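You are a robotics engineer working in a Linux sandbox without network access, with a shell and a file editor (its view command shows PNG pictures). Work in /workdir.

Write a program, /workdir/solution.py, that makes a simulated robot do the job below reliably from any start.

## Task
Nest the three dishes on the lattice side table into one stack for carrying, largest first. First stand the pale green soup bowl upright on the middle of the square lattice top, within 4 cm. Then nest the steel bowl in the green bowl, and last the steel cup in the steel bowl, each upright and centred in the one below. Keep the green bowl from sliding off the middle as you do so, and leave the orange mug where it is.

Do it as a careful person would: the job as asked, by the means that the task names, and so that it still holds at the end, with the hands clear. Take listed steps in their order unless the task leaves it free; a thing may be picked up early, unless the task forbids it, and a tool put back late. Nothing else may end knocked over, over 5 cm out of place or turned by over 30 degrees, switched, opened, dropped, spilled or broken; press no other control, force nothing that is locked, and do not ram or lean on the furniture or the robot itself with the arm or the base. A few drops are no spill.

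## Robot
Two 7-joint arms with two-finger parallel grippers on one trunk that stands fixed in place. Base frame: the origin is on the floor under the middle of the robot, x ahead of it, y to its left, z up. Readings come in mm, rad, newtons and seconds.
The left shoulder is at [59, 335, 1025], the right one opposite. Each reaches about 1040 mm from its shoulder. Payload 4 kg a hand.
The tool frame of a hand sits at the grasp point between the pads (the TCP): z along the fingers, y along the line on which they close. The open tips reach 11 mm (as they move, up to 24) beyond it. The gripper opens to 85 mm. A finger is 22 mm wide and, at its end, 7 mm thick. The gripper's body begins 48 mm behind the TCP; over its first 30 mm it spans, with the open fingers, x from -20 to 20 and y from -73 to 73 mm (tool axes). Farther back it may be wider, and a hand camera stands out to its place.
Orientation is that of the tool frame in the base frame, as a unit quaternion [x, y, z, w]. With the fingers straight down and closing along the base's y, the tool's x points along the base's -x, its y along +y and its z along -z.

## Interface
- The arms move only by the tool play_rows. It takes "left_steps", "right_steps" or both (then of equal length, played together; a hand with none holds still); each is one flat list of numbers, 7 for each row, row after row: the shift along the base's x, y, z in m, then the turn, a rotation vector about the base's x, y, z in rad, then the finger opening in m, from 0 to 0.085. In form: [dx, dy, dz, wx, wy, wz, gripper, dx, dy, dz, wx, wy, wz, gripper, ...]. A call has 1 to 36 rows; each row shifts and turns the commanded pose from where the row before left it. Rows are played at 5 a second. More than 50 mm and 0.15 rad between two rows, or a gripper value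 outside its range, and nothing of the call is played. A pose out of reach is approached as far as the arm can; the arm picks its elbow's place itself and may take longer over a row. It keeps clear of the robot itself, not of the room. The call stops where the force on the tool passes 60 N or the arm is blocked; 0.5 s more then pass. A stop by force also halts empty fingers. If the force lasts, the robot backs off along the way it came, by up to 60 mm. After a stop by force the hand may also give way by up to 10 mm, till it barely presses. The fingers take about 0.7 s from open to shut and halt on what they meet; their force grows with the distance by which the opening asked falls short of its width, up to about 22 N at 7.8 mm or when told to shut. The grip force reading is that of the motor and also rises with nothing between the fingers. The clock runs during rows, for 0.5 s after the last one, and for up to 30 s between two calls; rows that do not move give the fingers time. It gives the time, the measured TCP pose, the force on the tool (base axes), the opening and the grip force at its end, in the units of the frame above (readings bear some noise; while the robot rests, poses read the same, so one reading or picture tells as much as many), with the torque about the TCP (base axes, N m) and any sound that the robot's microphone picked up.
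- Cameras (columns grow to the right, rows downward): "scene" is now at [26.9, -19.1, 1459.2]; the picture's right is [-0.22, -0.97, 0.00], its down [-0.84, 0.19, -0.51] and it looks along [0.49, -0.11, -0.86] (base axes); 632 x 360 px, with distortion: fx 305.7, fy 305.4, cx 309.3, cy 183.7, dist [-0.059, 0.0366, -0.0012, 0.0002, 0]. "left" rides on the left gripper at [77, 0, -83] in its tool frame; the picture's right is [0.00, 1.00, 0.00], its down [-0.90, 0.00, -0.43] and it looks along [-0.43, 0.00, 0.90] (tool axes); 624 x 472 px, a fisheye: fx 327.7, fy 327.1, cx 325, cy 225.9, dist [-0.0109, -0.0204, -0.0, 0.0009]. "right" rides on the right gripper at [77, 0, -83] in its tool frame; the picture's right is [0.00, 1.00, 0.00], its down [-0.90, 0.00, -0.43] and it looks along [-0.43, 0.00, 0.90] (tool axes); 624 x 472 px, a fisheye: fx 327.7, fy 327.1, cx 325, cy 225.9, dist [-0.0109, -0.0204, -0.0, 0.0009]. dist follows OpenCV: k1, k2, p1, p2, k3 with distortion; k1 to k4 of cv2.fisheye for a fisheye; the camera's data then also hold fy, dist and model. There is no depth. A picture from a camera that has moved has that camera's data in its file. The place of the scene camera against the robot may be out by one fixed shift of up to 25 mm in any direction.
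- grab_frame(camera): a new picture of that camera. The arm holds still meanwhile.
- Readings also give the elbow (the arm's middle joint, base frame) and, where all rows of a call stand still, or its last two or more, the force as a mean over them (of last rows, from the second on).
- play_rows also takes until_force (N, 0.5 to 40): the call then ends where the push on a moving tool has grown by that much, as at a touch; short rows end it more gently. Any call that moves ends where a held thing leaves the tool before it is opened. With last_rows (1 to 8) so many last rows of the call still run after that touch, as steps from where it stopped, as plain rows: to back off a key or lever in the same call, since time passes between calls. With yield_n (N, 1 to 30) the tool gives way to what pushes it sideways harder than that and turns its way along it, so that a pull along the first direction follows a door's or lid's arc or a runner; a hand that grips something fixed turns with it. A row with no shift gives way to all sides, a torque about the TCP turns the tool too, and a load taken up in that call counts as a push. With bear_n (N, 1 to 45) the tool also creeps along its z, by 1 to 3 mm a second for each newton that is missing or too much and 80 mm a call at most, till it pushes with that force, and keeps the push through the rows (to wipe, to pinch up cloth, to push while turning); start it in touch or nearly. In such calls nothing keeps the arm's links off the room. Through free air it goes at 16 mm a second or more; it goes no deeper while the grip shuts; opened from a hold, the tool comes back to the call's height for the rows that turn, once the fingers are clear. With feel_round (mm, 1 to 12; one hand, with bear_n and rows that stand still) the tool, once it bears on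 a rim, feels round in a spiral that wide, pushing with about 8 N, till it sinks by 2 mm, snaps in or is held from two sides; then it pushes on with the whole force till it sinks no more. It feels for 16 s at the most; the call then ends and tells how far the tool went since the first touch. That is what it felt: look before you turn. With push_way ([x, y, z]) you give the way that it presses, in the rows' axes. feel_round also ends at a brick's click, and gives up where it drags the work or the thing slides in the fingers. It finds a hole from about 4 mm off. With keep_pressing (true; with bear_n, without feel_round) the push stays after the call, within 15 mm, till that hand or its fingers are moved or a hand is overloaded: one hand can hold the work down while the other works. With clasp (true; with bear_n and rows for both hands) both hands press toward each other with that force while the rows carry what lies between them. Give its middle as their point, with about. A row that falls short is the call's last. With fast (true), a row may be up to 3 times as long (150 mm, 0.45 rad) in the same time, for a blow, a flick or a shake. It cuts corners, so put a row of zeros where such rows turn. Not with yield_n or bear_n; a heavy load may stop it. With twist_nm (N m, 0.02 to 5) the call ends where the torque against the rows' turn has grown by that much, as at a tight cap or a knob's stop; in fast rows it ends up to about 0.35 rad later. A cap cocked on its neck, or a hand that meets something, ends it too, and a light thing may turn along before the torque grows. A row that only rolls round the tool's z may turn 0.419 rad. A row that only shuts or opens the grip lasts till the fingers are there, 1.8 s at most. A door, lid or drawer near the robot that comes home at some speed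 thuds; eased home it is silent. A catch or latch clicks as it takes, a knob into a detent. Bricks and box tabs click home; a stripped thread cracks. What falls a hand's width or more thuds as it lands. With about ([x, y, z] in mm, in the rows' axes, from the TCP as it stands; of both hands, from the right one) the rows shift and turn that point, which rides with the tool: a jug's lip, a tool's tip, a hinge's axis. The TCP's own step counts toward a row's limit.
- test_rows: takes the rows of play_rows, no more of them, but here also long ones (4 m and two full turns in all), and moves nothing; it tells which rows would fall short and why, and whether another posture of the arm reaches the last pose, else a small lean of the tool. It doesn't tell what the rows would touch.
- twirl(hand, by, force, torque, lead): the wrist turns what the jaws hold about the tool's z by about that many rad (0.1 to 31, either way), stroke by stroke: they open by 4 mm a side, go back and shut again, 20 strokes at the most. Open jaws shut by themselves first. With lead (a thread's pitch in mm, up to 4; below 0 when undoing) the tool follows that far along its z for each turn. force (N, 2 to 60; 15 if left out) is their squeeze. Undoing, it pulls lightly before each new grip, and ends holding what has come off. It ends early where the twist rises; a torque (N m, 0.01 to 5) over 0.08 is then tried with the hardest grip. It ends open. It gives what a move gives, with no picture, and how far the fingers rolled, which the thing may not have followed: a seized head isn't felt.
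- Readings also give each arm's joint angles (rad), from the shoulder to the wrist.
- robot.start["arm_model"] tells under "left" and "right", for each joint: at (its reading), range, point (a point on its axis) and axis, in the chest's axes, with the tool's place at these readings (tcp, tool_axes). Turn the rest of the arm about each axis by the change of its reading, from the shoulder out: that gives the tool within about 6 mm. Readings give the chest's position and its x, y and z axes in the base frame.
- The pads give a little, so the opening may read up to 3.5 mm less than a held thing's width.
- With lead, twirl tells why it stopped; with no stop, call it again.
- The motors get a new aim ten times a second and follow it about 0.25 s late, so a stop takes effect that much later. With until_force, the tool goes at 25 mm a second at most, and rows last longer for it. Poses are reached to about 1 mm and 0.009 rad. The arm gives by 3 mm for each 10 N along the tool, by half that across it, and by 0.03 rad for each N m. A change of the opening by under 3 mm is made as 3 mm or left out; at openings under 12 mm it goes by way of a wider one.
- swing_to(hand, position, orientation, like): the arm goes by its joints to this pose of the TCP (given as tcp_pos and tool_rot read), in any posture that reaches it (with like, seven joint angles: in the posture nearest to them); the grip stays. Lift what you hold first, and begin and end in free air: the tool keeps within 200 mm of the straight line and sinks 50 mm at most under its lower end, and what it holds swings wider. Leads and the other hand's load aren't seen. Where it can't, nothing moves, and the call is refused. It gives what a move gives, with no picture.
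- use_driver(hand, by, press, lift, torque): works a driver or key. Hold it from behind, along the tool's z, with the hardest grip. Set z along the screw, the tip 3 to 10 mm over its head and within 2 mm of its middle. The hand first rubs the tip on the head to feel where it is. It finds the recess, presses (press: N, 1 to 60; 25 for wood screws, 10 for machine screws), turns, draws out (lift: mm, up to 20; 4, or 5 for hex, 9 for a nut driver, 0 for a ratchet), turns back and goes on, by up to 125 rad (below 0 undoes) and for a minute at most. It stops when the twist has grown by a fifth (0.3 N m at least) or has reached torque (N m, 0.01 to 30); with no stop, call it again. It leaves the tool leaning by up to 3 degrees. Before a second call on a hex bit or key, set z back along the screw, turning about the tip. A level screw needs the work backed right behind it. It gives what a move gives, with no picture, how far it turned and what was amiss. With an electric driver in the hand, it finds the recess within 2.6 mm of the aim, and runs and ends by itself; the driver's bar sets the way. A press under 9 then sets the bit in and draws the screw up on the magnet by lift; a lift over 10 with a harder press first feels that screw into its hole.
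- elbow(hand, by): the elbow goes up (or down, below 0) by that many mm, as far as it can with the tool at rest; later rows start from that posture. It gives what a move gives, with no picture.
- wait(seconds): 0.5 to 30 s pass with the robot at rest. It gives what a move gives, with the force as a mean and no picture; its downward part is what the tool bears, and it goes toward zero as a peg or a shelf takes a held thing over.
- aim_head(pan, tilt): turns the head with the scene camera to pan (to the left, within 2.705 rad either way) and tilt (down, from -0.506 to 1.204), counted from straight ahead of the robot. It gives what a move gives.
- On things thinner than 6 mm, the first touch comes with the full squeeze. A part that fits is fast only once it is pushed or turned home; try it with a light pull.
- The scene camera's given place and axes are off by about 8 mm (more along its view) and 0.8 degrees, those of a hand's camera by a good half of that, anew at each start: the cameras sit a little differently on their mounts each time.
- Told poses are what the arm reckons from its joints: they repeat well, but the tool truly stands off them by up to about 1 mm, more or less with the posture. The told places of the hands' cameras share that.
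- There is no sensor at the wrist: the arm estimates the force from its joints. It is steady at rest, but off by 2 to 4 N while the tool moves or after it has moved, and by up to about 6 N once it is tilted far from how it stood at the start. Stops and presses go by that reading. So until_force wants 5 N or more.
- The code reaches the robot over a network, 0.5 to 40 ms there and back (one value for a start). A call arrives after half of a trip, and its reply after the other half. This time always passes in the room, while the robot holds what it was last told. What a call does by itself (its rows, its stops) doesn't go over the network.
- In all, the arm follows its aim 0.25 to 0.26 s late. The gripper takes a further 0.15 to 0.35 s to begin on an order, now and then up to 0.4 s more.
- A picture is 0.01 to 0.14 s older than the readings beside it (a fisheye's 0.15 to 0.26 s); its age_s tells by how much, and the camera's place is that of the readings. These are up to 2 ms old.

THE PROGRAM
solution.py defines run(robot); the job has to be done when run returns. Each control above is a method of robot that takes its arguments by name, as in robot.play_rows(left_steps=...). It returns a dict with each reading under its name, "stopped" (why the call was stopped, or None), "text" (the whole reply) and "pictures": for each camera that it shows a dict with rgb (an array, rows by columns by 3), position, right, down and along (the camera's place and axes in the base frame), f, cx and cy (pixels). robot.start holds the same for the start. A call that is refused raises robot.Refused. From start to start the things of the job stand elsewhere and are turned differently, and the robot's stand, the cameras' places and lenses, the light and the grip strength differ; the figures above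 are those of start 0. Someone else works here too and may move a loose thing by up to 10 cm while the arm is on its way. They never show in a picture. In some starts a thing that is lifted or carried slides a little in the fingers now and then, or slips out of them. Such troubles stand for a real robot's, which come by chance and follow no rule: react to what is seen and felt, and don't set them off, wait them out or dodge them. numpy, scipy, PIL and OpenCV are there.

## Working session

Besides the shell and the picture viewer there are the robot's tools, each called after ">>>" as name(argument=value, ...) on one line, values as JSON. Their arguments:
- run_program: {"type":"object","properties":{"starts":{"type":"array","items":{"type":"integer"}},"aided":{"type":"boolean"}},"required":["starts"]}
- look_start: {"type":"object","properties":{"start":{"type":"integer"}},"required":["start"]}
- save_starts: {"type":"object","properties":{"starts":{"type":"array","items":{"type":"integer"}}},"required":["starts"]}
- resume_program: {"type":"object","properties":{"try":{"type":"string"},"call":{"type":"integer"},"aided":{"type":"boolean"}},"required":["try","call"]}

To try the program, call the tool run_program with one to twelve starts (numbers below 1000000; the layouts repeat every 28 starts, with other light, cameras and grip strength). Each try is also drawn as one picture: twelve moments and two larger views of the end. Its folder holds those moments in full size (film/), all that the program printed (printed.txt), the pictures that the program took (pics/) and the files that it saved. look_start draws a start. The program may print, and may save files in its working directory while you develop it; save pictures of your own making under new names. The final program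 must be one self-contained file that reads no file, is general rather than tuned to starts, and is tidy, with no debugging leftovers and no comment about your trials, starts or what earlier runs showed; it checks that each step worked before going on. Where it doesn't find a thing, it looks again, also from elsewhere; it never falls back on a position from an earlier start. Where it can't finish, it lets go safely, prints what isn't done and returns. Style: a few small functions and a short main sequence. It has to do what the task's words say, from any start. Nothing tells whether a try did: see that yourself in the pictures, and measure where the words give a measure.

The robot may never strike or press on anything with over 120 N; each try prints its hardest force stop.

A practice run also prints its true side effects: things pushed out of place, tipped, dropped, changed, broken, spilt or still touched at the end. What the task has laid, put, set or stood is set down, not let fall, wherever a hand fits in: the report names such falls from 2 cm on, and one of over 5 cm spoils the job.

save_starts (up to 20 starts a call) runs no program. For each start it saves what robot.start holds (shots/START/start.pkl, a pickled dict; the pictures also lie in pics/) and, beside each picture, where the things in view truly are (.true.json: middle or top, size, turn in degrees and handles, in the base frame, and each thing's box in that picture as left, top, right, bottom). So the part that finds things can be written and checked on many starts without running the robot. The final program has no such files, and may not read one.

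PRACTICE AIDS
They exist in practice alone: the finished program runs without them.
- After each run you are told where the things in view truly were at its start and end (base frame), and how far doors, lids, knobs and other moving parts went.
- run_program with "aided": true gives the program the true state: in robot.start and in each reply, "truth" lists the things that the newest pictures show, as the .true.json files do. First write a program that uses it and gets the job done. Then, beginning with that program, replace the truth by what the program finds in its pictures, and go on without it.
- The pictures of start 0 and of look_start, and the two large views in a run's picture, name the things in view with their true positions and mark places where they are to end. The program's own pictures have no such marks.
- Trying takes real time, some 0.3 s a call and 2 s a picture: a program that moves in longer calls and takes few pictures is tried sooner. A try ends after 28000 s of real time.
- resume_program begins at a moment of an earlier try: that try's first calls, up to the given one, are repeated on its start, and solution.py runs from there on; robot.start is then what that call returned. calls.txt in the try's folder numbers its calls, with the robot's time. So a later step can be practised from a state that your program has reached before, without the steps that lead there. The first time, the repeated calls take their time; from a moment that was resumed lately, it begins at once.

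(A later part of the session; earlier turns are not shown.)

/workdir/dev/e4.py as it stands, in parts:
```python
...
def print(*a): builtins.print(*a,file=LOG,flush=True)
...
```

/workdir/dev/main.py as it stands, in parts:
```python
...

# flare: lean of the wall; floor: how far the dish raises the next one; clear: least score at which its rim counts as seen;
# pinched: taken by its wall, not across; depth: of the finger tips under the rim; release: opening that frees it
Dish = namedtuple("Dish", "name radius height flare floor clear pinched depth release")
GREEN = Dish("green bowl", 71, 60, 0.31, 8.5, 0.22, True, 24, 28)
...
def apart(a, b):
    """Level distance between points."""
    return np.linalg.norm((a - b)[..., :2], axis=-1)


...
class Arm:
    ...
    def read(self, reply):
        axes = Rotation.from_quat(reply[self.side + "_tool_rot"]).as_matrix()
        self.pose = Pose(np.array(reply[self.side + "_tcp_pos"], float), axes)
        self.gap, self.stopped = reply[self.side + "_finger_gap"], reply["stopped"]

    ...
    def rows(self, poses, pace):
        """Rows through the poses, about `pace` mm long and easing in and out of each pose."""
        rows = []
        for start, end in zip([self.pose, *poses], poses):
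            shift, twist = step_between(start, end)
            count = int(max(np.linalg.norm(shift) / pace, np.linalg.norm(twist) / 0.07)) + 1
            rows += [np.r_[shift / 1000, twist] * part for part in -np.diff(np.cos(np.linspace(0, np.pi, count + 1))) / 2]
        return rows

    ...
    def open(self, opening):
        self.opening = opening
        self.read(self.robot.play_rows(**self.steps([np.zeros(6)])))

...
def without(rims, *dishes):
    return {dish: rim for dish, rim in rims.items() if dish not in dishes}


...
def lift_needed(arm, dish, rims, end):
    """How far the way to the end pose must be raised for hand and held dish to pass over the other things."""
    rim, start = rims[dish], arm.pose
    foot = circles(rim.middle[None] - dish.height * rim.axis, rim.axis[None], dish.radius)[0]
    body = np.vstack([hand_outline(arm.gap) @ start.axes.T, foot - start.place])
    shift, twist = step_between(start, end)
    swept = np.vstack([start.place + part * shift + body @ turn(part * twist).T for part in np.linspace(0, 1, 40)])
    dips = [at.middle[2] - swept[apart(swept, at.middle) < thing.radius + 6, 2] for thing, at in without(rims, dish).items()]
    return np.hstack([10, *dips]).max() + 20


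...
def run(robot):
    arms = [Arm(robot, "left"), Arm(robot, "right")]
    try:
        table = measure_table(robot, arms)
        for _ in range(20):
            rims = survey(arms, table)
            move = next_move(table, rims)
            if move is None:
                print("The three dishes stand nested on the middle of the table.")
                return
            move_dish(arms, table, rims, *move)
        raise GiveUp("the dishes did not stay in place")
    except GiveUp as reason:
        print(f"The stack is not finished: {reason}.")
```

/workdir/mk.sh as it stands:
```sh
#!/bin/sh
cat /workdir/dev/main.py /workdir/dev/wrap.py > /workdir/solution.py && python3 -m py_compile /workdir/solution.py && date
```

```bash
cd /workdir; python3 - <<'E'
p='dev/main.py'; s=open(p).read()
def rep(a,b):
    global s
    assert s.count(a)==1,a
    s=s.replace(a,b)
rep('''# flare: lean of the wall; floor: how far the dish raises the next one; clear: least score at which its rim counts as seen;
# pinched: taken by its wall, not across; depth: of the finger tips under the rim; release: opening that frees it
''','''# flare: lean of the wall            floor: how far the dish raises the next one
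# clear: least score of a seen rim   pinched: taken by its wall rather than across
# depth: of the tips under the rim   release: the opening that frees it
''')
rep('''            rows += [np.r_[shift / 1000, twist] * part for part in -np.diff(np.cos(np.linspace(0, np.pi, count + 1))) / 2]
''','''            parts = -np.diff(np.cos(np.linspace(0, np.pi, count + 1))) / 2
            rows += [np.r_[shift / 1000, twist] * part for part in parts]
''')
rep('''    dips = [at.middle[2] - swept[apart(swept, at.middle) < thing.radius + 6, 2] for thing, at in without(rims, dish).items()]
''','''    dips = [at.middle[2] - swept[apart(swept, at.middle) < thing.radius + 6, 2]
            for thing, at in without(rims, dish).items()]
''')
rep('''    except GiveUp as reason:''','''    except (GiveUp, robot.Refused) as reason:''')
open(p,'w').write(s)
E
awk 'length>120{print FILENAME": "FNR": "length}' dev/main.py; cp dev/main.py solution.py; python3 -m py_compile solution.py
```

```text
(no output)
```

>>> run_program(starts=[1008,1009,1010,1011,1012,1013,1014,1015,1016,1017,1018,1019])

```text
start 1008: the program ran to its end; ended at 186 s after 110 calls; force stops 0; side effects: none; picture: runs/019_start1008/film.png
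truly, at the start (base frame, mm): soup bowl middle [800.0, -54.0, 526.0], turned -105.0 degrees; lattice tray top [739.0, 81.0, 495.0], turned -135.0 degrees; steel rice bowl middle [573.0, -18.0, 523.0], turned -76.0 degrees; steel cup middle [663.0, 136.0, 535.0], turned 145.0 degrees; lattice tray middle [739.0, 81.0, 491.0], turned -133.0 degrees
truly, at the end (base frame, mm): soup bowl middle [757.0, 68.0, 526.0], turned -105.0 degrees; lattice tray top [739.0, 81.0, 495.0], turned -135.0 degrees; steel rice bowl middle [757.0, 69.0, 531.0], turned -82.0 degrees; steel cup middle [758.0, 69.0, 548.0], turned 144.0 degrees; lattice tray middle [739.0, 81.0, 491.0], turned -133.0 degrees
The three dishes stand nested on the middle of the table.

start 1009: the program ran to its end; ended at 206 s after 131 calls; force stops 0; side effects: none; picture: runs/019_start1009/film.png
truly, at the start (base frame, mm): soup bowl middle [703.0, -116.0, 526.0], turned 24.0 degrees; lattice tray top [704.0, -25.0, 495.0], turned -135.0 degrees; steel rice bowl middle [564.0, 25.0, 523.0], turned -29.0 degrees; steel cup middle [678.0, 89.0, 535.0], turned 137.0 degrees
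truly, at the end (base frame, mm): soup bowl middle [707.0, -28.0, 526.0], turned 24.0 degrees; lattice tray top [704.0, -25.0, 495.0], turned -135.0 degrees; steel rice bowl middle [708.0, -29.0, 531.0], turned -72.0 degrees; steel cup middle [707.0, -28.0, 548.0], turned 171.0 degrees; lattice tray middle [704.0, -25.0, 491.0], turned -133.0 degrees
The three dishes stand nested on the middle of the table.

start 1010: the program ran to its end; ended at 178 s after 110 calls; force stops 0; side effects: none; picture: runs/019_start1010/film.png
truly, at the start (base frame, mm): soup bowl middle [887.0, -154.0, 526.0], turned 37.0 degrees; lattice tray top [810.0, 11.0, 495.0], turned -135.0 degrees; steel rice bowl middle [602.0, -15.0, 523.0], turned -144.0 degrees; steel cup middle [852.0, 154.0, 535.0], turned -106.0 degrees
truly, at the end (base frame, mm): soup bowl middle [808.0, 13.0, 526.0], turned 60.0 degrees; steel rice bowl middle [808.0, 13.0, 531.0], turned -144.0 degrees; steel cup middle [808.0, 13.0, 548.0], turned -94.0 degrees; lattice tray middle [810.0, 11.0, 491.0], turned -133.0 degrees
The three dishes stand nested on the middle of the table.

start 1011: the program ran to its end; ended at 180 s after 110 calls; force stops 0; side effects: none; picture: runs/019_start1011/film.png
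truly, at the start (base frame, mm): soup bowl middle [742.0, -177.0, 526.0], turned -16.0 degrees; lattice tray top [668.0, 11.0, 495.0], turned -135.0 degrees; steel rice bowl middle [549.0, -124.0, 523.0], turned 141.0 degrees; steel cup middle [753.0, 154.0, 535.0], turned 98.0 degrees; lattice tray middle [668.0, 11.0, 491.0], turned -133.0 degrees
truly, at the end (base frame, mm): soup bowl middle [667.0, 7.0, 526.0], turned -3.0 degrees; lattice tray top [668.0, 11.0, 495.0], turned -135.0 degrees; steel rice bowl middle [668.0, 7.0, 531.0], turned 130.0 degrees; steel cup middle [667.0, 7.0, 548.0], turned 83.0 degrees; lattice tray middle [668.0, 11.0, 491.0], turned -133.0 degrees
The three dishes stand nested on the middle of the table.

start 1012: the program ran to its end; ended at 200 s after 123 calls; force stops 0; side effects: none; picture: runs/019_start1012/film.png
truly, at the start (base frame, mm): soup bowl middle [769.0, -154.0, 526.0], turned 55.0 degrees; lattice tray top [739.0, 81.0, 495.0], turned -135.0 degrees; steel rice bowl middle [639.0, 222.0, 523.0], turned -125.0 degrees; steel cup middle [803.0, 222.0, 535.0], turned -83.0 degrees
truly, at the end (base frame, mm): soup bowl middle [737.0, 81.0, 526.0], turned 87.0 degrees; steel rice bowl middle [737.0, 80.0, 531.0], turned 180.0 degrees; steel cup middle [737.0, 81.0, 548.0], turned -98.0 degrees; lattice tray middle [739.0, 81.0, 491.0], turned -133.0 degrees
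The three dishes stand nested on the middle of the table.

start 1013: the program ran to its end; ended at 177 s after 110 calls; force stops 0; side effects: none; picture: runs/019_start1013/film.png
truly, at the start (base frame, mm): soup bowl middle [680.0, -95.0, 526.0], turned 112.0 degrees; lattice tray top [739.0, 81.0, 495.0], turned -135.0 degrees; steel rice bowl middle [585.0, 93.0, 523.0], turned 111.0 degrees; steel cup middle [717.0, 247.0, 535.0], turned 147.0 degrees; lattice tray middle [739.0, 81.0, 491.0], turned -133.0 degrees
truly, at the end (base frame, mm): soup bowl middle [737.0, 80.0, 526.0], turned 80.0 degrees; steel rice bowl middle [737.0, 80.0, 531.0], turned 72.0 degrees; steel cup middle [737.0, 81.0, 548.0], turned 135.0 degrees; lattice tray middle [739.0, 81.0, 491.0], turned -133.0 degrees
The three dishes stand nested on the middle of the table.

start 1014: the program ran to its end; ended at 187 s after 110 calls; force stops 0; side effects: none; picture: runs/019_start1014/film.png
truly, at the start (base frame, mm): soup bowl middle [836.0, -119.0, 526.0], turned 147.0 degrees; lattice tray top [774.0, 46.0, 495.0], turned -135.0 degrees; steel rice bowl middle [563.0, 51.0, 523.0], turned -148.0 degrees; steel cup middle [847.0, 243.0, 535.0], turned 22.0 degrees
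truly, at the end (base frame, mm): soup bowl middle [776.0, 48.0, 526.0], turned 154.0 degrees; lattice tray top [774.0, 46.0, 495.0], turned -135.0 degrees; steel rice bowl middle [776.0, 48.0, 531.0], turned -123.0 degrees; steel cup middle [778.0, 49.0, 548.0], turned 11.0 degrees; lattice tray middle [774.0, 46.0, 491.0], turned -133.0 degrees
The three dishes stand nested on the middle of the table.

start 1015: the program ran to its end; ended at 228 s after 137 calls; force stops 0; side effects: none; picture: runs/019_start1015/film.png
truly, at the start (base frame, mm): soup bowl middle [742.0, -100.0, 526.0], turned 36.0 degrees; lattice tray top [739.0, 11.0, 495.0], turned -135.0 degrees; steel rice bowl middle [651.0, 67.0, 523.0], turned 152.0 degrees; steel cup middle [707.0, 201.0, 535.0], turned 164.0 degrees
truly, at the end (base frame, mm): soup bowl middle [740.0, 13.0, 526.0], turned 37.0 degrees; lattice tray top [739.0, 11.0, 495.0], turned -135.0 degrees; steel rice bowl middle [740.0, 13.0, 531.0], turned 179.0 degrees; steel cup middle [740.0, 15.0, 548.0], turned 154.0 degrees; lattice tray middle [739.0, 11.0, 491.0], turned -133.0 degrees
The three dishes stand nested on the middle of the table.

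start 1016: the program ran to its end; ended at 176 s after 110 calls; force stops 0; side effects: none; picture: runs/019_start1016/film.png
truly, at the start (base frame, mm): soup bowl middle [776.0, -80.0, 526.0], turned -72.0 degrees; lattice tray top [774.0, -25.0, 495.0], turned -135.0 degrees; steel rice bowl middle [592.0, 18.0, 523.0], turned 137.0 degrees; steel cup middle [858.0, 68.0, 535.0], turned 41.0 degrees
truly, at the end (base frame, mm): soup bowl middle [773.0, -26.0, 526.0], turned -74.0 degrees; steel rice bowl middle [774.0, -26.0, 531.0], turned 125.0 degrees; steel cup middle [774.0, -25.0, 548.0], turned 26.0 degrees; lattice tray middle [774.0, -25.0, 491.0], turned -133.0 degrees
The three dishes stand nested on the middle of the table.

start 1017: the program ran to its end; ended at 181 s after 110 calls; force stops 0; side effects: none; picture: runs/019_start1017/film.png
truly, at the start (base frame, mm): soup bowl middle [768.0, -52.0, 526.0], turned 54.0 degrees; lattice tray top [739.0, 11.0, 495.0], turned -135.0 degrees; steel rice bowl middle [576.0, 21.0, 523.0], turned -131.0 degrees; steel cup middle [700.0, 235.0, 535.0], turned -178.0 degrees; lattice tray middle [739.0, 11.0, 491.0], turned -133.0 degrees
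truly, at the end (base frame, mm): soup bowl middle [738.0, 12.0, 526.0], turned 66.0 degrees; steel rice bowl middle [739.0, 12.0, 531.0], turned -108.0 degrees; steel cup middle [737.0, 11.0, 548.0], turned 170.0 degrees; lattice tray middle [739.0, 11.0, 491.0], turned -133.0 degrees
The three dishes stand nested on the middle of the table.

start 1018: the program ran to its end; ended at 183 s after 110 calls; force stops 0; side effects: none; picture: runs/019_start1018/film.png
truly, at the start (base frame, mm): soup bowl middle [732.0, -123.0, 526.0], turned -99.0 degrees; lattice tray top [704.0, 46.0, 495.0], turned -135.0 degrees; steel rice bowl middle [608.0, 161.0, 523.0], turned 41.0 degrees; steel cup middle [752.0, 240.0, 535.0], turned 68.0 degrees; lattice tray middle [704.0, 46.0, 491.0], turned -133.0 degrees
truly, at the end (base frame, mm): soup bowl middle [701.0, 41.0, 526.0], turned -101.0 degrees; lattice tray top [704.0, 46.0, 495.0], turned -135.0 degrees; steel rice bowl middle [702.0, 41.0, 531.0], turned 10.0 degrees; steel cup middle [703.0, 40.0, 548.0], turned 54.0 degrees; lattice tray middle [704.0, 46.0, 491.0], turned -133.0 degrees
The three dishes stand nested on the middle of the table.

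start 1019: the program ran to its end; ended at 202 s after 122 calls; force stops 0; side effects: none; picture: runs/019_start1019/film.png
truly, at the start (base frame, mm): soup bowl middle [682.0, -189.0, 526.0], turned -121.0 degrees; lattice tray top [704.0, -25.0, 495.0], turned -135.0 degrees; steel rice bowl middle [479.0, -66.0, 523.0], turned 36.0 degrees; steel cup middle [544.0, 50.0, 535.0], turned -35.0 degrees; lattice tray middle [704.0, -25.0, 491.0], turned -133.0 degrees
truly, at the end (base frame, mm): soup bowl middle [704.0, -30.0, 526.0], turned -123.0 degrees; lattice tray top [704.0, -25.0, 495.0], turned -135.0 degrees; steel rice bowl middle [703.0, -30.0, 531.0], turned -3.0 degrees; steel cup middle [703.0, -29.0, 548.0], turned -44.0 degrees; lattice tray middle [704.0, -25.0, 491.0], turned -133.0 degrees
The three dishes stand nested on the middle of the table.
```

View /workdir/runs/019_start1015/film.png

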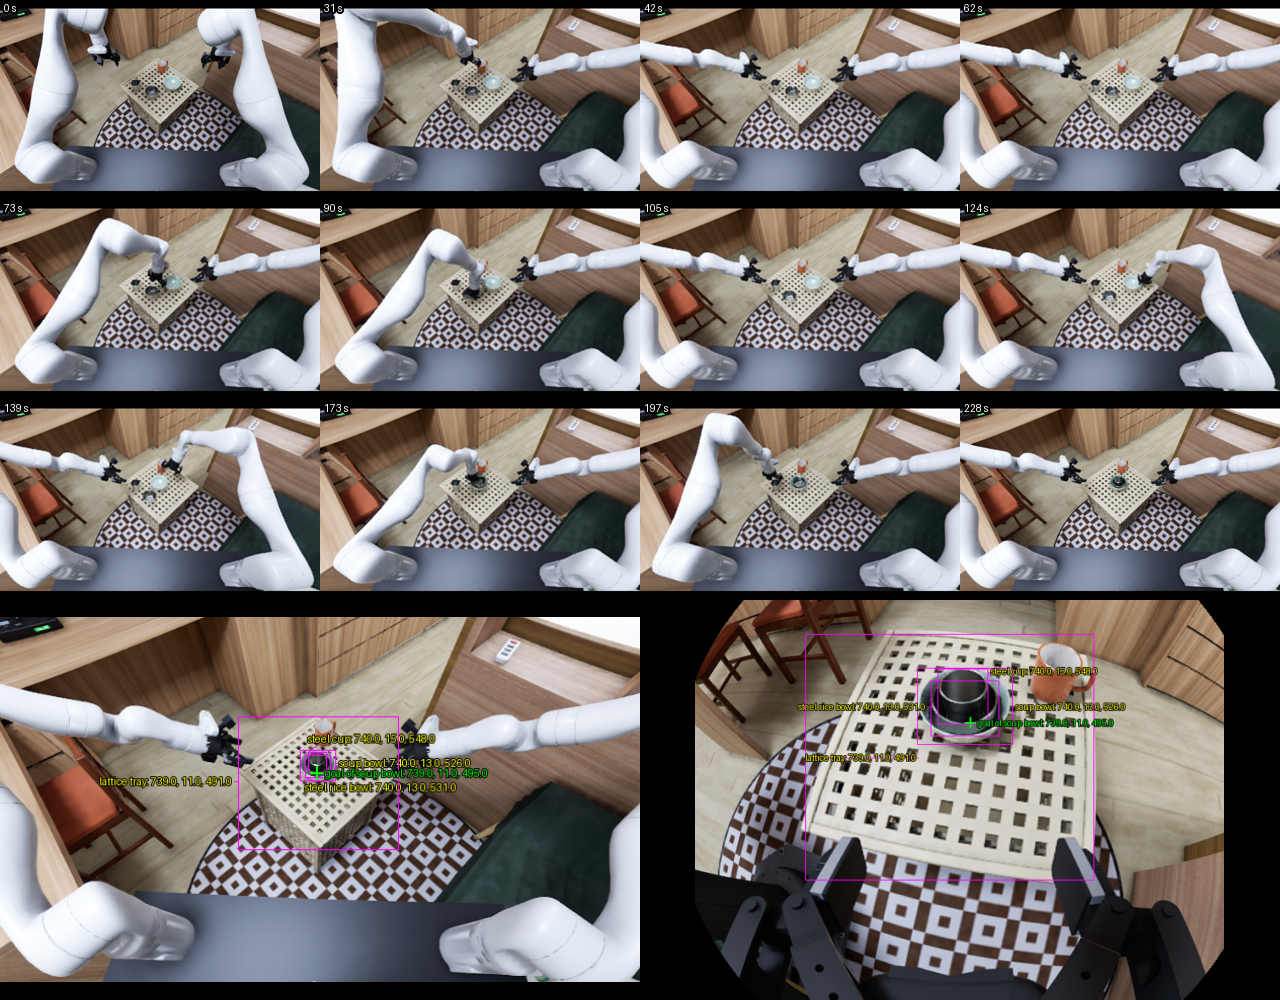

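```bash
cd /workdir; for s in 1008 1009 1012 1015 1019; do echo == $s; ls runs/019_start$s; awk '{printf "%s ", substr($4,1,2)}' runs/019_start$s/calls.txt; echo; done; head -3 runs/019_start1009/calls.txt; ls runs/019_start1009/pics | head
```

```text
== 1008
calls.txt
film
film.png
pics
printed.txt
solution.py
sw sw sw wa gr sw wa gr sw wa gr sw wa gr sw wa gr sw wa gr sw wa gr sw wa gr wa gr gr sw te pl pl wa gr gr pl wa gr gr pl pl pl wa gr gr pl pl pl pl pl pl sw wa gr gr sw te pl pl wa gr gr pl wa gr gr pl pl pl wa gr gr pl pl pl pl pl pl sw wa gr gr sw te pl pl wa gr gr pl wa gr gr pl pl pl wa gr gr pl pl pl pl pl pl sw wa gr gr 
== 1009
calls.txt
film
film.png
pics
printed.txt
solution.py
sw sw sw wa gr sw wa gr sw wa gr sw wa gr sw wa gr sw wa gr sw wa gr sw wa gr wa gr gr sw te pl pl wa gr gr pl wa gr gr pl pl pl wa gr gr pl pl pl pl pl pl sw wa gr gr sw te pl pl wa gr gr pl wa gr gr pl pl pl pl pl pl sw wa gr gr sw te pl pl wa gr gr pl wa gr gr pl pl pl wa gr gr pl pl pl pl pl pl sw wa gr gr sw te pl pl wa gr gr pl wa gr gr pl pl pl wa gr gr pl pl pl pl pl pl sw wa gr gr 
== 1012
calls.txt
film
film.png
pics
printed.txt
solution.py
sw sw sw wa gr sw wa gr sw wa gr sw wa gr sw wa gr sw wa gr sw wa gr sw wa gr wa gr gr sw te pl pl wa gr gr pl wa gr gr pl pl pl wa gr gr pl pl pl pl pl pl sw wa gr gr sw te pl pl wa gr gr pl wa gr gr pl pl pl wa gr gr pl pl pl pl pl pl sw wa gr gr sw te pl pl wa gr gr pl pl sw wa gr gr sw te pl pl wa gr gr pl wa gr gr pl pl pl wa gr gr pl pl pl pl pl pl sw wa gr gr 
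== 1015
calls.txt
film
film.png
pics
printed.txt
solution.py
sw sw sw wa gr sw wa gr sw wa gr sw wa gr sw wa gr sw wa gr sw wa gr sw wa gr wa gr gr sw te pl pl wa gr gr pl wa gr gr pl pl pl wa gr gr pl pl pl pl pl pl sw wa gr gr sw te pl pl wa gr gr pl wa gr gr pl pl pl wa gr gr pl pl pl pl pl pl sw wa gr gr sw te pl pl wa gr gr pl wa gr gr pl pl pl wa gr gr pl pl pl pl pl pl sw wa gr gr sw te pl pl wa gr gr pl wa gr gr pl pl pl wa gr gr pl pl pl pl pl pl sw wa gr gr 
== 1019
calls.txt
film
film.png
pics
printed.txt
solution.py
sw sw sw wa gr sw wa gr sw wa gr sw wa gr sw wa gr sw wa gr sw wa gr sw wa gr wa gr gr sw te pl pl wa gr gr pl wa gr gr pl pl pl wa gr gr pl pl pl pl pl pl sw wa gr gr sw te pl pl wa gr gr pl wa gr gr pl pl pl wa gr gr pl pl pl pl pl pl sw wa gr gr sw te pl pl wa gr gr pl sw wa gr gr sw te pl pl wa gr gr pl wa gr gr pl pl pl wa gr gr pl pl pl pl pl pl sw wa gr gr 
1 6.6 s swing_to
2 11.2 s swing_to
3 13.9 s swing_to
000_left.json
000_left.png
000_right.json
000_right.png
000_scene.json
000_scene.png
007_left.json
007_left.png
011_left.json
011_left.png
```

>>> run_program(starts=[1020,1021,1022,1023,1024,1025,1026,1027,1028,1029,1030,1031])

```text
start 1020: the program ran to its end; ended at 189 s after 110 calls; force stops 0; side effects: none; picture: runs/020_start1020/film.png
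truly, at the start (base frame, mm): soup bowl middle [666.0, -24.0, 526.0], turned 48.0 degrees; lattice tray top [704.0, 46.0, 495.0], turned -135.0 degrees; steel rice bowl middle [490.0, 49.0, 523.0], turned 149.0 degrees; steel cup middle [777.0, 135.0, 535.0], turned 76.0 degrees; lattice tray middle [704.0, 46.0, 491.0], turned -133.0 degrees
truly, at the end (base frame, mm): soup bowl middle [699.0, 43.0, 526.0], turned 23.0 degrees; steel rice bowl middle [700.0, 43.0, 531.0], turned 133.0 degrees; steel cup middle [700.0, 42.0, 548.0], turned 28.0 degrees; lattice tray middle [704.0, 46.0, 491.0], turned -133.0 degrees
The three dishes stand nested on the middle of the table.

start 1021: the program ran to its end; ended at 184 s after 112 calls; force stops 0; side effects: none; picture: runs/020_start1021/film.png
truly, at the start (base frame, mm): soup bowl middle [832.0, -137.0, 526.0], turned -96.0 degrees; lattice tray top [774.0, -25.0, 495.0], turned -135.0 degrees; steel rice bowl middle [642.0, 75.0, 523.0], turned -133.0 degrees; steel cup middle [825.0, 173.0, 535.0], turned -132.0 degrees; lattice tray middle [774.0, -25.0, 491.0], turned -133.0 degrees
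truly, at the end (base frame, mm): soup bowl middle [775.0, -27.0, 526.0], turned -75.0 degrees; steel rice bowl middle [775.0, -28.0, 531.0], turned -156.0 degrees; steel cup middle [777.0, -27.0, 548.0], turned -143.0 degrees; lattice tray middle [774.0, -25.0, 491.0], turned -133.0 degrees
The three dishes stand nested on the middle of the table.

start 1022: the program ran to its end; ended at 203 s after 123 calls; force stops 0; side effects: none; picture: runs/020_start1022/film.png
truly, at the start (base frame, mm): soup bowl middle [703.0, -237.0, 526.0], turned -167.0 degrees; lattice tray top [704.0, -25.0, 495.0], turned -135.0 degrees; steel rice bowl middle [568.0, 76.0, 523.0], turned -129.0 degrees; steel cup middle [809.0, 127.0, 535.0], turned 58.0 degrees
truly, at the end (base frame, mm): soup bowl middle [705.0, -24.0, 526.0], turned -154.0 degrees; lattice tray top [704.0, -25.0, 495.0], turned -135.0 degrees; steel rice bowl middle [706.0, -24.0, 531.0], turned -95.0 degrees; steel cup middle [705.0, -25.0, 548.0], turned 50.0 degrees; lattice tray middle [704.0, -25.0, 491.0], turned -133.0 degrees
The three dishes stand nested on the middle of the table.

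start 1023: the program ran to its end; ended at 202 s after 122 calls; force stops 0; side effects: none; picture: runs/020_start1023/film.png
truly, at the start (base frame, mm): soup bowl middle [725.0, -122.0, 526.0], turned -9.0 degrees; lattice tray top [668.0, 11.0, 495.0], turned -135.0 degrees; steel rice bowl middle [481.0, 0.0, 523.0], turned -135.0 degrees; steel cup middle [778.0, 129.0, 535.0], turned -61.0 degrees; lattice tray middle [668.0, 11.0, 491.0], turned -133.0 degrees
truly, at the end (base frame, mm): soup bowl middle [669.0, 6.0, 526.0], turned 3.0 degrees; lattice tray top [668.0, 11.0, 495.0], turned -135.0 degrees; steel rice bowl middle [669.0, 6.0, 531.0], turned -175.0 degrees; steel cup middle [670.0, 6.0, 548.0], turned 6.0 degrees; lattice tray middle [668.0, 11.0, 491.0], turned -133.0 degrees
The three dishes stand nested on the middle of the table.

start 1024: the program ran to its end; ended at 183 s after 110 calls; force stops 0; side effects: none; picture: runs/020_start1024/film.png
truly, at the start (base frame, mm): soup bowl middle [717.0, -222.0, 526.0], turned 135.0 degrees; lattice tray top [739.0, 11.0, 495.0], turned -135.0 degrees; steel rice bowl middle [582.0, -94.0, 523.0], turned -6.0 degrees; steel cup middle [659.0, 167.0, 535.0], turned -70.0 degrees; lattice tray middle [739.0, 11.0, 491.0], turned -133.0 degrees
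truly, at the end (base frame, mm): soup bowl middle [740.0, 5.0, 526.0], turned 118.0 degrees; lattice tray top [739.0, 11.0, 495.0], turned -135.0 degrees; steel rice bowl middle [740.0, 5.0, 531.0], turned -24.0 degrees; steel cup middle [739.0, 5.0, 548.0], turned -83.0 degrees; lattice tray middle [739.0, 11.0, 491.0], turned -133.0 degrees
The three dishes stand nested on the middle of the table.

start 1025: the program ran to its end; ended at 215 s after 137 calls; force stops 0; side effects: none; picture: runs/020_start1025/film.png
truly, at the start (base frame, mm): soup bowl middle [751.0, -195.0, 526.0], turned 75.0 degrees; lattice tray top [774.0, -25.0, 495.0], turned -135.0 degrees; steel rice bowl middle [712.0, 60.0, 523.0], turned -130.0 degrees; steel cup middle [862.0, 45.0, 535.0], turned 153.0 degrees
truly, at the end (base frame, mm): soup bowl middle [769.0, -31.0, 526.0], turned 61.0 degrees; lattice tray top [774.0, -25.0, 495.0], turned -135.0 degrees; steel rice bowl middle [770.0, -31.0, 531.0], turned 177.0 degrees; steel cup middle [771.0, -31.0, 548.0], turned 141.0 degrees; lattice tray middle [774.0, -25.0, 491.0], turned -133.0 degrees
The three dishes stand nested on the middle of the table.

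start 1026: the program ran to its end; ended at 181 s after 110 calls; force stops 0; side effects: none; picture: runs/020_start1026/film.png
truly, at the start (base frame, mm): soup bowl middle [730.0, -40.0, 526.0], turned 26.0 degrees; lattice tray top [704.0, 46.0, 495.0], turned -135.0 degrees; steel rice bowl middle [451.0, 28.0, 523.0], turned -34.0 degrees; steel cup middle [700.0, 205.0, 535.0], turned -26.0 degrees; lattice tray middle [704.0, 46.0, 491.0], turned -133.0 degrees
truly, at the end (base frame, mm): soup bowl middle [703.0, 44.0, 526.0], turned 39.0 degrees; steel rice bowl middle [703.0, 43.0, 531.0], turned -48.0 degrees; steel cup middle [703.0, 44.0, 548.0], turned -38.0 degrees; lattice tray middle [704.0, 46.0, 491.0], turned -133.0 degrees
The three dishes stand nested on the middle of the table.

start 1027: the program ran to its end; ended at 212 s after 131 calls; force stops 0; side effects: none; picture: runs/020_start1027/film.png
truly, at the start (base frame, mm): soup bowl middle [710.0, -196.0, 526.0], turned 49.0 degrees; lattice tray top [704.0, 46.0, 495.0], turned -135.0 degrees; steel rice bowl middle [571.0, -10.0, 523.0], turned -32.0 degrees; steel cup middle [655.0, 236.0, 535.0], turned -88.0 degrees; lattice tray middle [704.0, 46.0, 491.0], turned -133.0 degrees
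truly, at the end (base frame, mm): soup bowl middle [702.0, 48.0, 526.0], turned 39.0 degrees; steel rice bowl middle [702.0, 49.0, 531.0], turned -12.0 degrees; steel cup middle [702.0, 48.0, 548.0], turned -99.0 degrees; lattice tray middle [704.0, 46.0, 491.0], turned -133.0 degrees
The three dishes stand nested on the middle of the table.

start 1028: the program ran to its end; ended at 184 s after 110 calls; force stops 0; side effects: none; picture: runs/020_start1028/film.png
truly, at the start (base frame, mm): soup bowl middle [803.0, -37.0, 526.0], turned 132.0 degrees; lattice tray top [774.0, 46.0, 495.0], turned -135.0 degrees; steel rice bowl middle [643.0, 90.0, 523.0], turned -70.0 degrees; steel cup middle [849.0, 220.0, 535.0], turned -162.0 degrees; lattice tray middle [774.0, 46.0, 491.0], turned -133.0 degrees
truly, at the end (base frame, mm): soup bowl middle [776.0, 48.0, 526.0], turned 129.0 degrees; lattice tray top [774.0, 46.0, 495.0], turned -135.0 degrees; steel rice bowl middle [777.0, 48.0, 531.0], turned -57.0 degrees; steel cup middle [778.0, 48.0, 548.0], turned -172.0 degrees; lattice tray middle [774.0, 46.0, 491.0], turned -133.0 degrees
The three dishes stand nested on the middle of the table.

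start 1029: the program ran to its end; ended at 233 s after 142 calls; force stops 0; side effects: none; picture: runs/020_start1029/film.png
truly, at the start (base frame, mm): soup bowl middle [750.0, -242.0, 526.0], turned 131.0 degrees; lattice tray top [704.0, -25.0, 495.0], turned -135.0 degrees; steel rice bowl middle [496.0, -23.0, 523.0], turned 40.0 degrees; steel cup middle [849.0, 91.0, 535.0], turned 42.0 degrees
truly, at the end (base frame, mm): soup bowl middle [704.0, -30.0, 526.0], turned 139.0 degrees; lattice tray top [704.0, -25.0, 495.0], turned -135.0 degrees; steel rice bowl middle [704.0, -30.0, 531.0], turned -1.0 degrees; steel cup middle [705.0, -30.0, 548.0], turned 23.0 degrees; lattice tray middle [704.0, -25.0, 491.0], turned -133.0 degrees
The three dishes stand nested on the middle of the table.

start 1030: the program ran to its end; ended at 184 s after 110 calls; force stops 0; side effects: none; picture: runs/020_start1030/film.png
truly, at the start (base frame, mm): soup bowl middle [749.0, -157.0, 526.0], turned 45.0 degrees; lattice tray top [668.0, 11.0, 495.0], turned -135.0 degrees; steel rice bowl middle [445.0, 17.0, 523.0], turned -139.0 degrees; steel cup middle [787.0, 103.0, 535.0], turned 126.0 degrees; lattice tray middle [668.0, 11.0, 491.0], turned -133.0 degrees
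truly, at the end (base frame, mm): soup bowl middle [668.0, 6.0, 526.0], turned 66.0 degrees; steel rice bowl middle [669.0, 6.0, 531.0], turned -139.0 degrees; steel cup middle [667.0, 7.0, 548.0], turned 115.0 degrees; lattice tray middle [668.0, 11.0, 491.0], turned -133.0 degrees
The three dishes stand nested on the middle of the table.

start 1031: the program ran to its end; ended at 186 s after 110 calls; force stops 0; side effects: none; picture: runs/020_start1031/film.png
truly, at the start (base frame, mm): soup bowl middle [709.0, -94.0, 526.0], turned -12.0 degrees; lattice tray top [704.0, 46.0, 495.0], turned -135.0 degrees; steel rice bowl middle [564.0, 137.0, 523.0], turned -138.0 degrees; steel cup middle [672.0, 188.0, 535.0], turned -54.0 degrees; lattice tray middle [704.0, 46.0, 491.0], turned -133.0 degrees
truly, at the end (base frame, mm): soup bowl middle [703.0, 43.0, 526.0], turned -26.0 degrees; lattice tray top [704.0, 46.0, 495.0], turned -135.0 degrees; steel rice bowl middle [704.0, 43.0, 531.0], turned -170.0 degrees; steel cup middle [705.0, 42.0, 548.0], turned -55.0 degrees; lattice tray middle [704.0, 46.0, 491.0], turned -133.0 degrees
The three dishes stand nested on the middle of the table.
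```

>>> run_program(starts=[1032,1033,1034,1035,20441,31877,45210,58963,77102,90417,123456,654321])

```text
start 1032: the program ran to its end; ended at 206 s after 122 calls; force stops 0; side effects: none; picture: runs/021_start1032/film.png
truly, at the start (base frame, mm): soup bowl middle [673.0, -38.0, 526.0], turned -63.0 degrees; lattice tray top [668.0, 11.0, 495.0], turned -135.0 degrees; steel rice bowl middle [436.0, -33.0, 523.0], turned -171.0 degrees; steel cup middle [665.0, 227.0, 535.0], turned 145.0 degrees; lattice tray middle [668.0, 11.0, 491.0], turned -133.0 degrees
truly, at the end (base frame, mm): soup bowl middle [669.0, 6.0, 526.0], turned -64.0 degrees; lattice tray top [668.0, 11.0, 495.0], turned -135.0 degrees; steel rice bowl middle [670.0, 7.0, 531.0], turned 149.0 degrees; steel cup middle [669.0, 6.0, 548.0], turned 130.0 degrees; lattice tray middle [668.0, 11.0, 491.0], turned -133.0 degrees
The three dishes stand nested on the middle of the table.

start 1033: the program ran to its end; ended at 197 s after 122 calls; force stops 0; side effects: none; picture: runs/021_start1033/film.png
truly, at the start (base frame, mm): soup bowl middle [670.0, -246.0, 526.0], turned 108.0 degrees; lattice tray top [704.0, -25.0, 495.0], turned -135.0 degrees; steel rice bowl middle [556.0, -89.0, 523.0], turned 51.0 degrees; steel cup middle [760.0, 120.0, 535.0], turned 102.0 degrees; lattice tray middle [704.0, -25.0, 491.0], turned -133.0 degrees
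truly, at the end (base frame, mm): soup bowl middle [704.0, -29.0, 526.0], turned 121.0 degrees; lattice tray top [704.0, -25.0, 495.0], turned -135.0 degrees; steel rice bowl middle [704.0, -30.0, 531.0], turned 17.0 degrees; steel cup middle [704.0, -28.0, 548.0], turned 155.0 degrees; lattice tray middle [704.0, -25.0, 491.0], turned -133.0 degrees
The three dishes stand nested on the middle of the table.

start 1034: the program ran to its end; ended at 179 s after 110 calls; force stops 0; side effects: none; picture: runs/021_start1034/film.png
truly, at the start (base frame, mm): soup bowl middle [771.0, -155.0, 526.0], turned -38.0 degrees; lattice tray top [704.0, -25.0, 495.0], turned -135.0 degrees; steel rice bowl middle [605.0, 90.0, 523.0], turned 171.0 degrees; steel cup middle [813.0, 62.0, 535.0], turned -145.0 degrees; lattice tray middle [704.0, -25.0, 491.0], turned -133.0 degrees
truly, at the end (base frame, mm): soup bowl middle [702.0, -22.0, 526.0], turned -16.0 degrees; steel rice bowl middle [702.0, -22.0, 531.0], turned -155.0 degrees; steel cup middle [704.0, -25.0, 548.0], turned -169.0 degrees; lattice tray middle [704.0, -25.0, 491.0], turned -133.0 degrees
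The three dishes stand nested on the middle of the table.

start 1035: the program ran to its end; ended at 178 s after 110 calls; force stops 0; side effects: none; picture: runs/021_start1035/film.png
truly, at the start (base frame, mm): soup bowl middle [672.0, -191.0, 526.0], turned 8.0 degrees; lattice tray top [704.0, -25.0, 495.0], turned -135.0 degrees; steel rice bowl middle [593.0, 60.0, 523.0], turned 133.0 degrees; steel cup middle [675.0, 204.0, 535.0], turned -30.0 degrees; lattice tray middle [704.0, -25.0, 491.0], turned -133.0 degrees
truly, at the end (base frame, mm): soup bowl middle [705.0, -22.0, 526.0], turned 3.0 degrees; steel rice bowl middle [705.0, -22.0, 531.0], turned 170.0 degrees; steel cup middle [706.0, -22.0, 548.0], turned -42.0 degrees; lattice tray middle [704.0, -25.0, 491.0], turned -133.0 degrees
The three dishes stand nested on the middle of the table.

start 20441: the program ran to its end; ended at 179 s after 110 calls; force stops 0; side effects: none; picture: runs/021_start20441/film.png
truly, at the start (base frame, mm): soup bowl middle [703.0, -116.0, 526.0], turned 24.0 degrees; lattice tray top [704.0, -25.0, 495.0], turned -135.0 degrees; steel rice bowl middle [564.0, 25.0, 523.0], turned -29.0 degrees; steel cup middle [678.0, 89.0, 535.0], turned 137.0 degrees
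truly, at the end (base frame, mm): soup bowl middle [704.0, -27.0, 526.0], turned 26.0 degrees; lattice tray top [704.0, -25.0, 495.0], turned -135.0 degrees; steel rice bowl middle [705.0, -27.0, 531.0], turned -69.0 degrees; steel cup middle [705.0, -27.0, 548.0], turned 175.0 degrees; lattice tray middle [704.0, -25.0, 491.0], turned -133.0 degrees
The three dishes stand nested on the middle of the table.

start 31877: the program ran to its end; ended at 195 s after 124 calls; force stops 0; side effects: none; picture: runs/021_start31877/film.png
truly, at the start (base frame, mm): soup bowl middle [832.0, -137.0, 526.0], turned -96.0 degrees; lattice tray top [774.0, -25.0, 495.0], turned -135.0 degrees; steel rice bowl middle [642.0, 75.0, 523.0], turned -133.0 degrees; steel cup middle [825.0, 173.0, 535.0], turned -132.0 degrees
truly, at the end (base frame, mm): soup bowl middle [776.0, -21.0, 526.0], turned -76.0 degrees; lattice tray top [774.0, -25.0, 495.0], turned -135.0 degrees; steel rice bowl middle [776.0, -21.0, 531.0], turned -108.0 degrees; steel cup middle [778.0, -21.0, 548.0], turned -144.0 degrees; lattice tray middle [774.0, -25.0, 491.0], turned -133.0 degrees
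The three dishes stand nested on the middle of the table.

start 45210: the program ran to its end; ended at 184 s after 110 calls; force stops 0; side effects: none; picture: runs/021_start45210/film.png
truly, at the start (base frame, mm): soup bowl middle [730.0, -40.0, 526.0], turned 26.0 degrees; lattice tray top [704.0, 46.0, 495.0], turned -135.0 degrees; steel rice bowl middle [451.0, 28.0, 523.0], turned -34.0 degrees; steel cup middle [700.0, 205.0, 535.0], turned -26.0 degrees
truly, at the end (base frame, mm): soup bowl middle [702.0, 47.0, 526.0], turned 39.0 degrees; steel rice bowl middle [703.0, 47.0, 531.0], turned -56.0 degrees; steel cup middle [703.0, 47.0, 548.0], turned -34.0 degrees; lattice tray middle [704.0, 46.0, 491.0], turned -133.0 degrees
The three dishes stand nested on the middle of the table.

start 58963: the program ran to its end; ended at 201 s after 126 calls; force stops 0; side effects: none; picture: runs/021_start58963/film.png
truly, at the start (base frame, mm): soup bowl middle [709.0, -94.0, 526.0], turned -12.0 degrees; lattice tray top [704.0, 46.0, 495.0], turned -135.0 degrees; steel rice bowl middle [564.0, 137.0, 523.0], turned -138.0 degrees; steel cup middle [672.0, 187.0, 535.0], turned -54.0 degrees; lattice tray middle [704.0, 46.0, 491.0], turned -133.0 degrees
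truly, at the end (base frame, mm): soup bowl middle [701.0, 43.0, 526.0], turned -25.0 degrees; steel rice bowl middle [701.0, 43.0, 531.0], turned -169.0 degrees; steel cup middle [702.0, 43.0, 548.0], turned -65.0 degrees; lattice tray middle [704.0, 46.0, 491.0], turned -133.0 degrees
The three dishes stand nested on the middle of the table.

start 77102: the program ran to its end; ended at 189 s after 110 calls; force stops 0; side effects: none; picture: runs/021_start77102/film.png
truly, at the start (base frame, mm): soup bowl middle [730.0, -40.0, 526.0], turned 26.0 degrees; lattice tray top [704.0, 46.0, 495.0], turned -135.0 degrees; steel rice bowl middle [451.0, 28.0, 523.0], turned -34.0 degrees; steel cup middle [700.0, 205.0, 535.0], turned -26.0 degrees
truly, at the end (base frame, mm): soup bowl middle [703.0, 48.0, 526.0], turned 37.0 degrees; steel rice bowl middle [703.0, 48.0, 531.0], turned -42.0 degrees; steel cup middle [704.0, 48.0, 548.0], turned -38.0 degrees; lattice tray middle [704.0, 46.0, 491.0], turned -133.0 degrees
The three dishes stand nested on the middle of the table.

start 90417: the program ran to its end; ended at 180 s after 110 calls; force stops 0; side effects: none; picture: runs/021_start90417/film.png
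truly, at the start (base frame, mm): soup bowl middle [680.0, -95.0, 526.0], turned 112.0 degrees; lattice tray top [739.0, 81.0, 495.0], turned -135.0 degrees; steel rice bowl middle [585.0, 93.0, 523.0], turned 111.0 degrees; steel cup middle [717.0, 247.0, 535.0], turned 147.0 degrees; lattice tray middle [739.0, 81.0, 491.0], turned -133.0 degrees
truly, at the end (base frame, mm): soup bowl middle [737.0, 85.0, 526.0], turned 77.0 degrees; lattice tray top [739.0, 81.0, 495.0], turned -135.0 degrees; steel rice bowl middle [737.0, 85.0, 531.0], turned 160.0 degrees; steel cup middle [737.0, 86.0, 548.0], turned 111.0 degrees; lattice tray middle [739.0, 81.0, 491.0], turned -133.0 degrees
The three dishes stand nested on the middle of the table.

start 123456: the program ran to its end; ended at 197 s after 122 calls; force stops 0; side effects: none; picture: runs/021_start123456/film.png
truly, at the start (base frame, mm): soup bowl middle [769.0, -154.0, 526.0], turned 55.0 degrees; lattice tray top [739.0, 81.0, 495.0], turned -135.0 degrees; steel rice bowl middle [639.0, 222.0, 523.0], turned -125.0 degrees; steel cup middle [803.0, 222.0, 535.0], turned -83.0 degrees
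truly, at the end (base frame, mm): soup bowl middle [736.0, 78.0, 526.0], turned 89.0 degrees; steel rice bowl middle [737.0, 78.0, 531.0], turned -157.0 degrees; steel cup middle [738.0, 77.0, 548.0], turned -108.0 degrees; lattice tray middle [739.0, 81.0, 491.0], turned -133.0 degrees
The three dishes stand nested on the middle of the table.

start 654321: the program ran to its end; ended at 217 s after 137 calls; force stops 0; side effects: none; picture: runs/021_start654321/film.png
truly, at the start (base frame, mm): soup bowl middle [751.0, -195.0, 526.0], turned 75.0 degrees; lattice tray top [774.0, -25.0, 495.0], turned -135.0 degrees; steel rice bowl middle [712.0, 60.0, 523.0], turned -130.0 degrees; steel cup middle [862.0, 45.0, 535.0], turned 153.0 degrees
truly, at the end (base frame, mm): soup bowl middle [768.0, -32.0, 526.0], turned 61.0 degrees; lattice tray top [774.0, -25.0, 495.0], turned -135.0 degrees; steel rice bowl middle [769.0, -32.0, 531.0], turned 176.0 degrees; steel cup middle [771.0, -31.0, 548.0], turned 134.0 degrees; lattice tray middle [774.0, -25.0, 491.0], turned -133.0 degrees
The three dishes stand nested on the middle of the table.
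```

```bash
cd /workdir; cat > dev/pat.py <<'E'
import sys,glob,re
for r in sys.argv[1:]:
    for d in sorted(glob.glob('runs/%s_*'%r)):
        s=''.join({'swing_to':'S','wait':'w','grab_frame':'g','test_rows':'t','play_rows':'p','aim_head':'A'}[l.split()[3]] for l in open(d+'/calls.txt') if l.split()[0].isdigit())
        s=s.replace('SS'+'Swg'*8,'CAL ').replace('wgg','L').replace('StppLpLpppLppppppSL','ok ')
        s=s.replace('StppLpLppppppSL','SLIP2 ').replace('StppLpLpppppSL','SLIP1 ').replace('StppLpSL','gone ').replace('StppLppSL','gone ')
        print(d[5:],s)
E
python3 dev/pat.py 019 020 021
```

```text
019_start1008 CAL Lok ok ok 
019_start1009 CAL Lok SLIP2 ok ok 
019_start1010 CAL Lok ok ok 
019_start1011 CAL Lok ok ok 
019_start1012 CAL Lok ok gone ok 
019_start1013 CAL Lok ok ok 
019_start1014 CAL Lok ok ok 
019_start1015 CAL Lok ok ok ok 
019_start1016 CAL Lok ok ok 
019_start1017 CAL Lok ok ok 
019_start1018 CAL Lok ok ok 
019_start1019 CAL Lok ok gone ok 
020_start1020 CAL Lok ok ok 
020_start1021 CAL Lok ok tptppLpLpppLppppppSL
020_start1022 CAL Lok ok gone ok 
020_start1023 CAL Lok ok gone ok 
020_start1024 CAL Lok ok ok 
020_start1025 CAL Lok ok ok ok 
020_start1026 CAL Lok ok ok 
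020_start1027 CAL Lok SLIP2 ok ok 
020_start1028 CAL Lok ok ok 
020_start1029 CAL Lok ok gone SLIP1 ok 
020_start1030 CAL Lok ok ok 
020_start1031 CAL Lok ok ok 
021_start1032 CAL Lok ok gone ok 
021_start1033 CAL Lok ok gone ok 
021_start1034 CAL Lok ok ok 
021_start1035 CAL Lok ok ok 
021_start123456 CAL Lok ok gone ok 
021_start20441 CAL Lok ok ok 
021_start31877 SSSwgSwgSwgSwgSwgSwgSwgtpwgLok ok gone ok 
021_start45210 CAL Lok ok ok 
021_start58963 CAL Lok ok StppLpLpSLok 
021_start654321 CAL Lok ok ok ok 
021_start77102 CAL Lok ok ok 
021_start90417 CAL Lok ok ok 
```

```bash
cd /workdir; sed -n 80,104p runs/021_start58963/calls.txt; ls runs/021_start58963/pics | grep png | tr '\n' ' '; cat runs/021_start58963/pics/000_left.json | head -30
```

```text
80 137.7 s swing_to
81 138.7 s wait
82 138.8 s grab_frame
83 138.8 s grab_frame
84 143.9 s swing_to
85 143.9 s test_rows
86 144.6 s play_rows
87 148.7 s play_rows
88 149.7 s wait
89 149.7 s grab_frame
90 149.8 s grab_frame
91 153.5 s play_rows
92 154.5 s wait
93 154.5 s grab_frame
94 154.6 s grab_frame
95 156.4 s play_rows
96 160.0 s swing_to
97 161.1 s wait
98 161.1 s grab_frame
99 161.1 s grab_frame
100 166.1 s swing_to
101 166.1 s test_rows
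102 166.8 s play_rows
103 170.8 s play_rows
104 171.8 s wait
000_left.png 000_right.png 000_scene.png 007_left.png 011_left.png 015_left.png 019_left.png 022_right.png 026_right.png 030_right.png 034_right.png 037_left.png 038_right.png 046_left.png 047_right.png 051_left.png 052_right.png 058_left.png 059_right.png 070_left.png 071_right.png 079_left.png 080_right.png 084_left.png 085_right.png 091_left.png 092_right.png 103_left.png 104_right.png 111_left.png 112_right.png 116_left.png 117_right.png 121_left.png 122_right.png 129_left.png 130_right.png 134_left.png 135_right.png 140_left.png 141_right.png 152_left.png 153_right.png {"position": [394.7, 271.9, 904.3], "right": [0.0005, 1.0, -0.0004], "down": [0.9021, -0.0004, 0.4316], "along": [0.4316, -0.0005, -0.9021], "f": 327.7, "cx": 325.0, "cy": 225.9, "fy": 327.1, "dist": [-0.0109, -0.0204, -0.0, 0.0009], "model": "fisheye", "age_s": 0.173}
```

```bash
cd /workdir; python3 - <<'E'
import cv2,numpy as np
d='runs/021_start58963/pics/'
n=['103_left','104_right','111_left','112_right','116_left','117_right','121_left','122_right']
ims=[cv2.resize(cv2.imread(d+x+'.png'),(468,354)) for x in n]
for im,x in zip(ims,n): cv2.putText(im,x,(5,20),0,.6,(0,255,0),2)
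cv2.imwrite('dev/v.png',np.vstack([np.hstack(ims[0::2]),np.hstack(ims[1::2])]))
E
```

```text
(no output)
```

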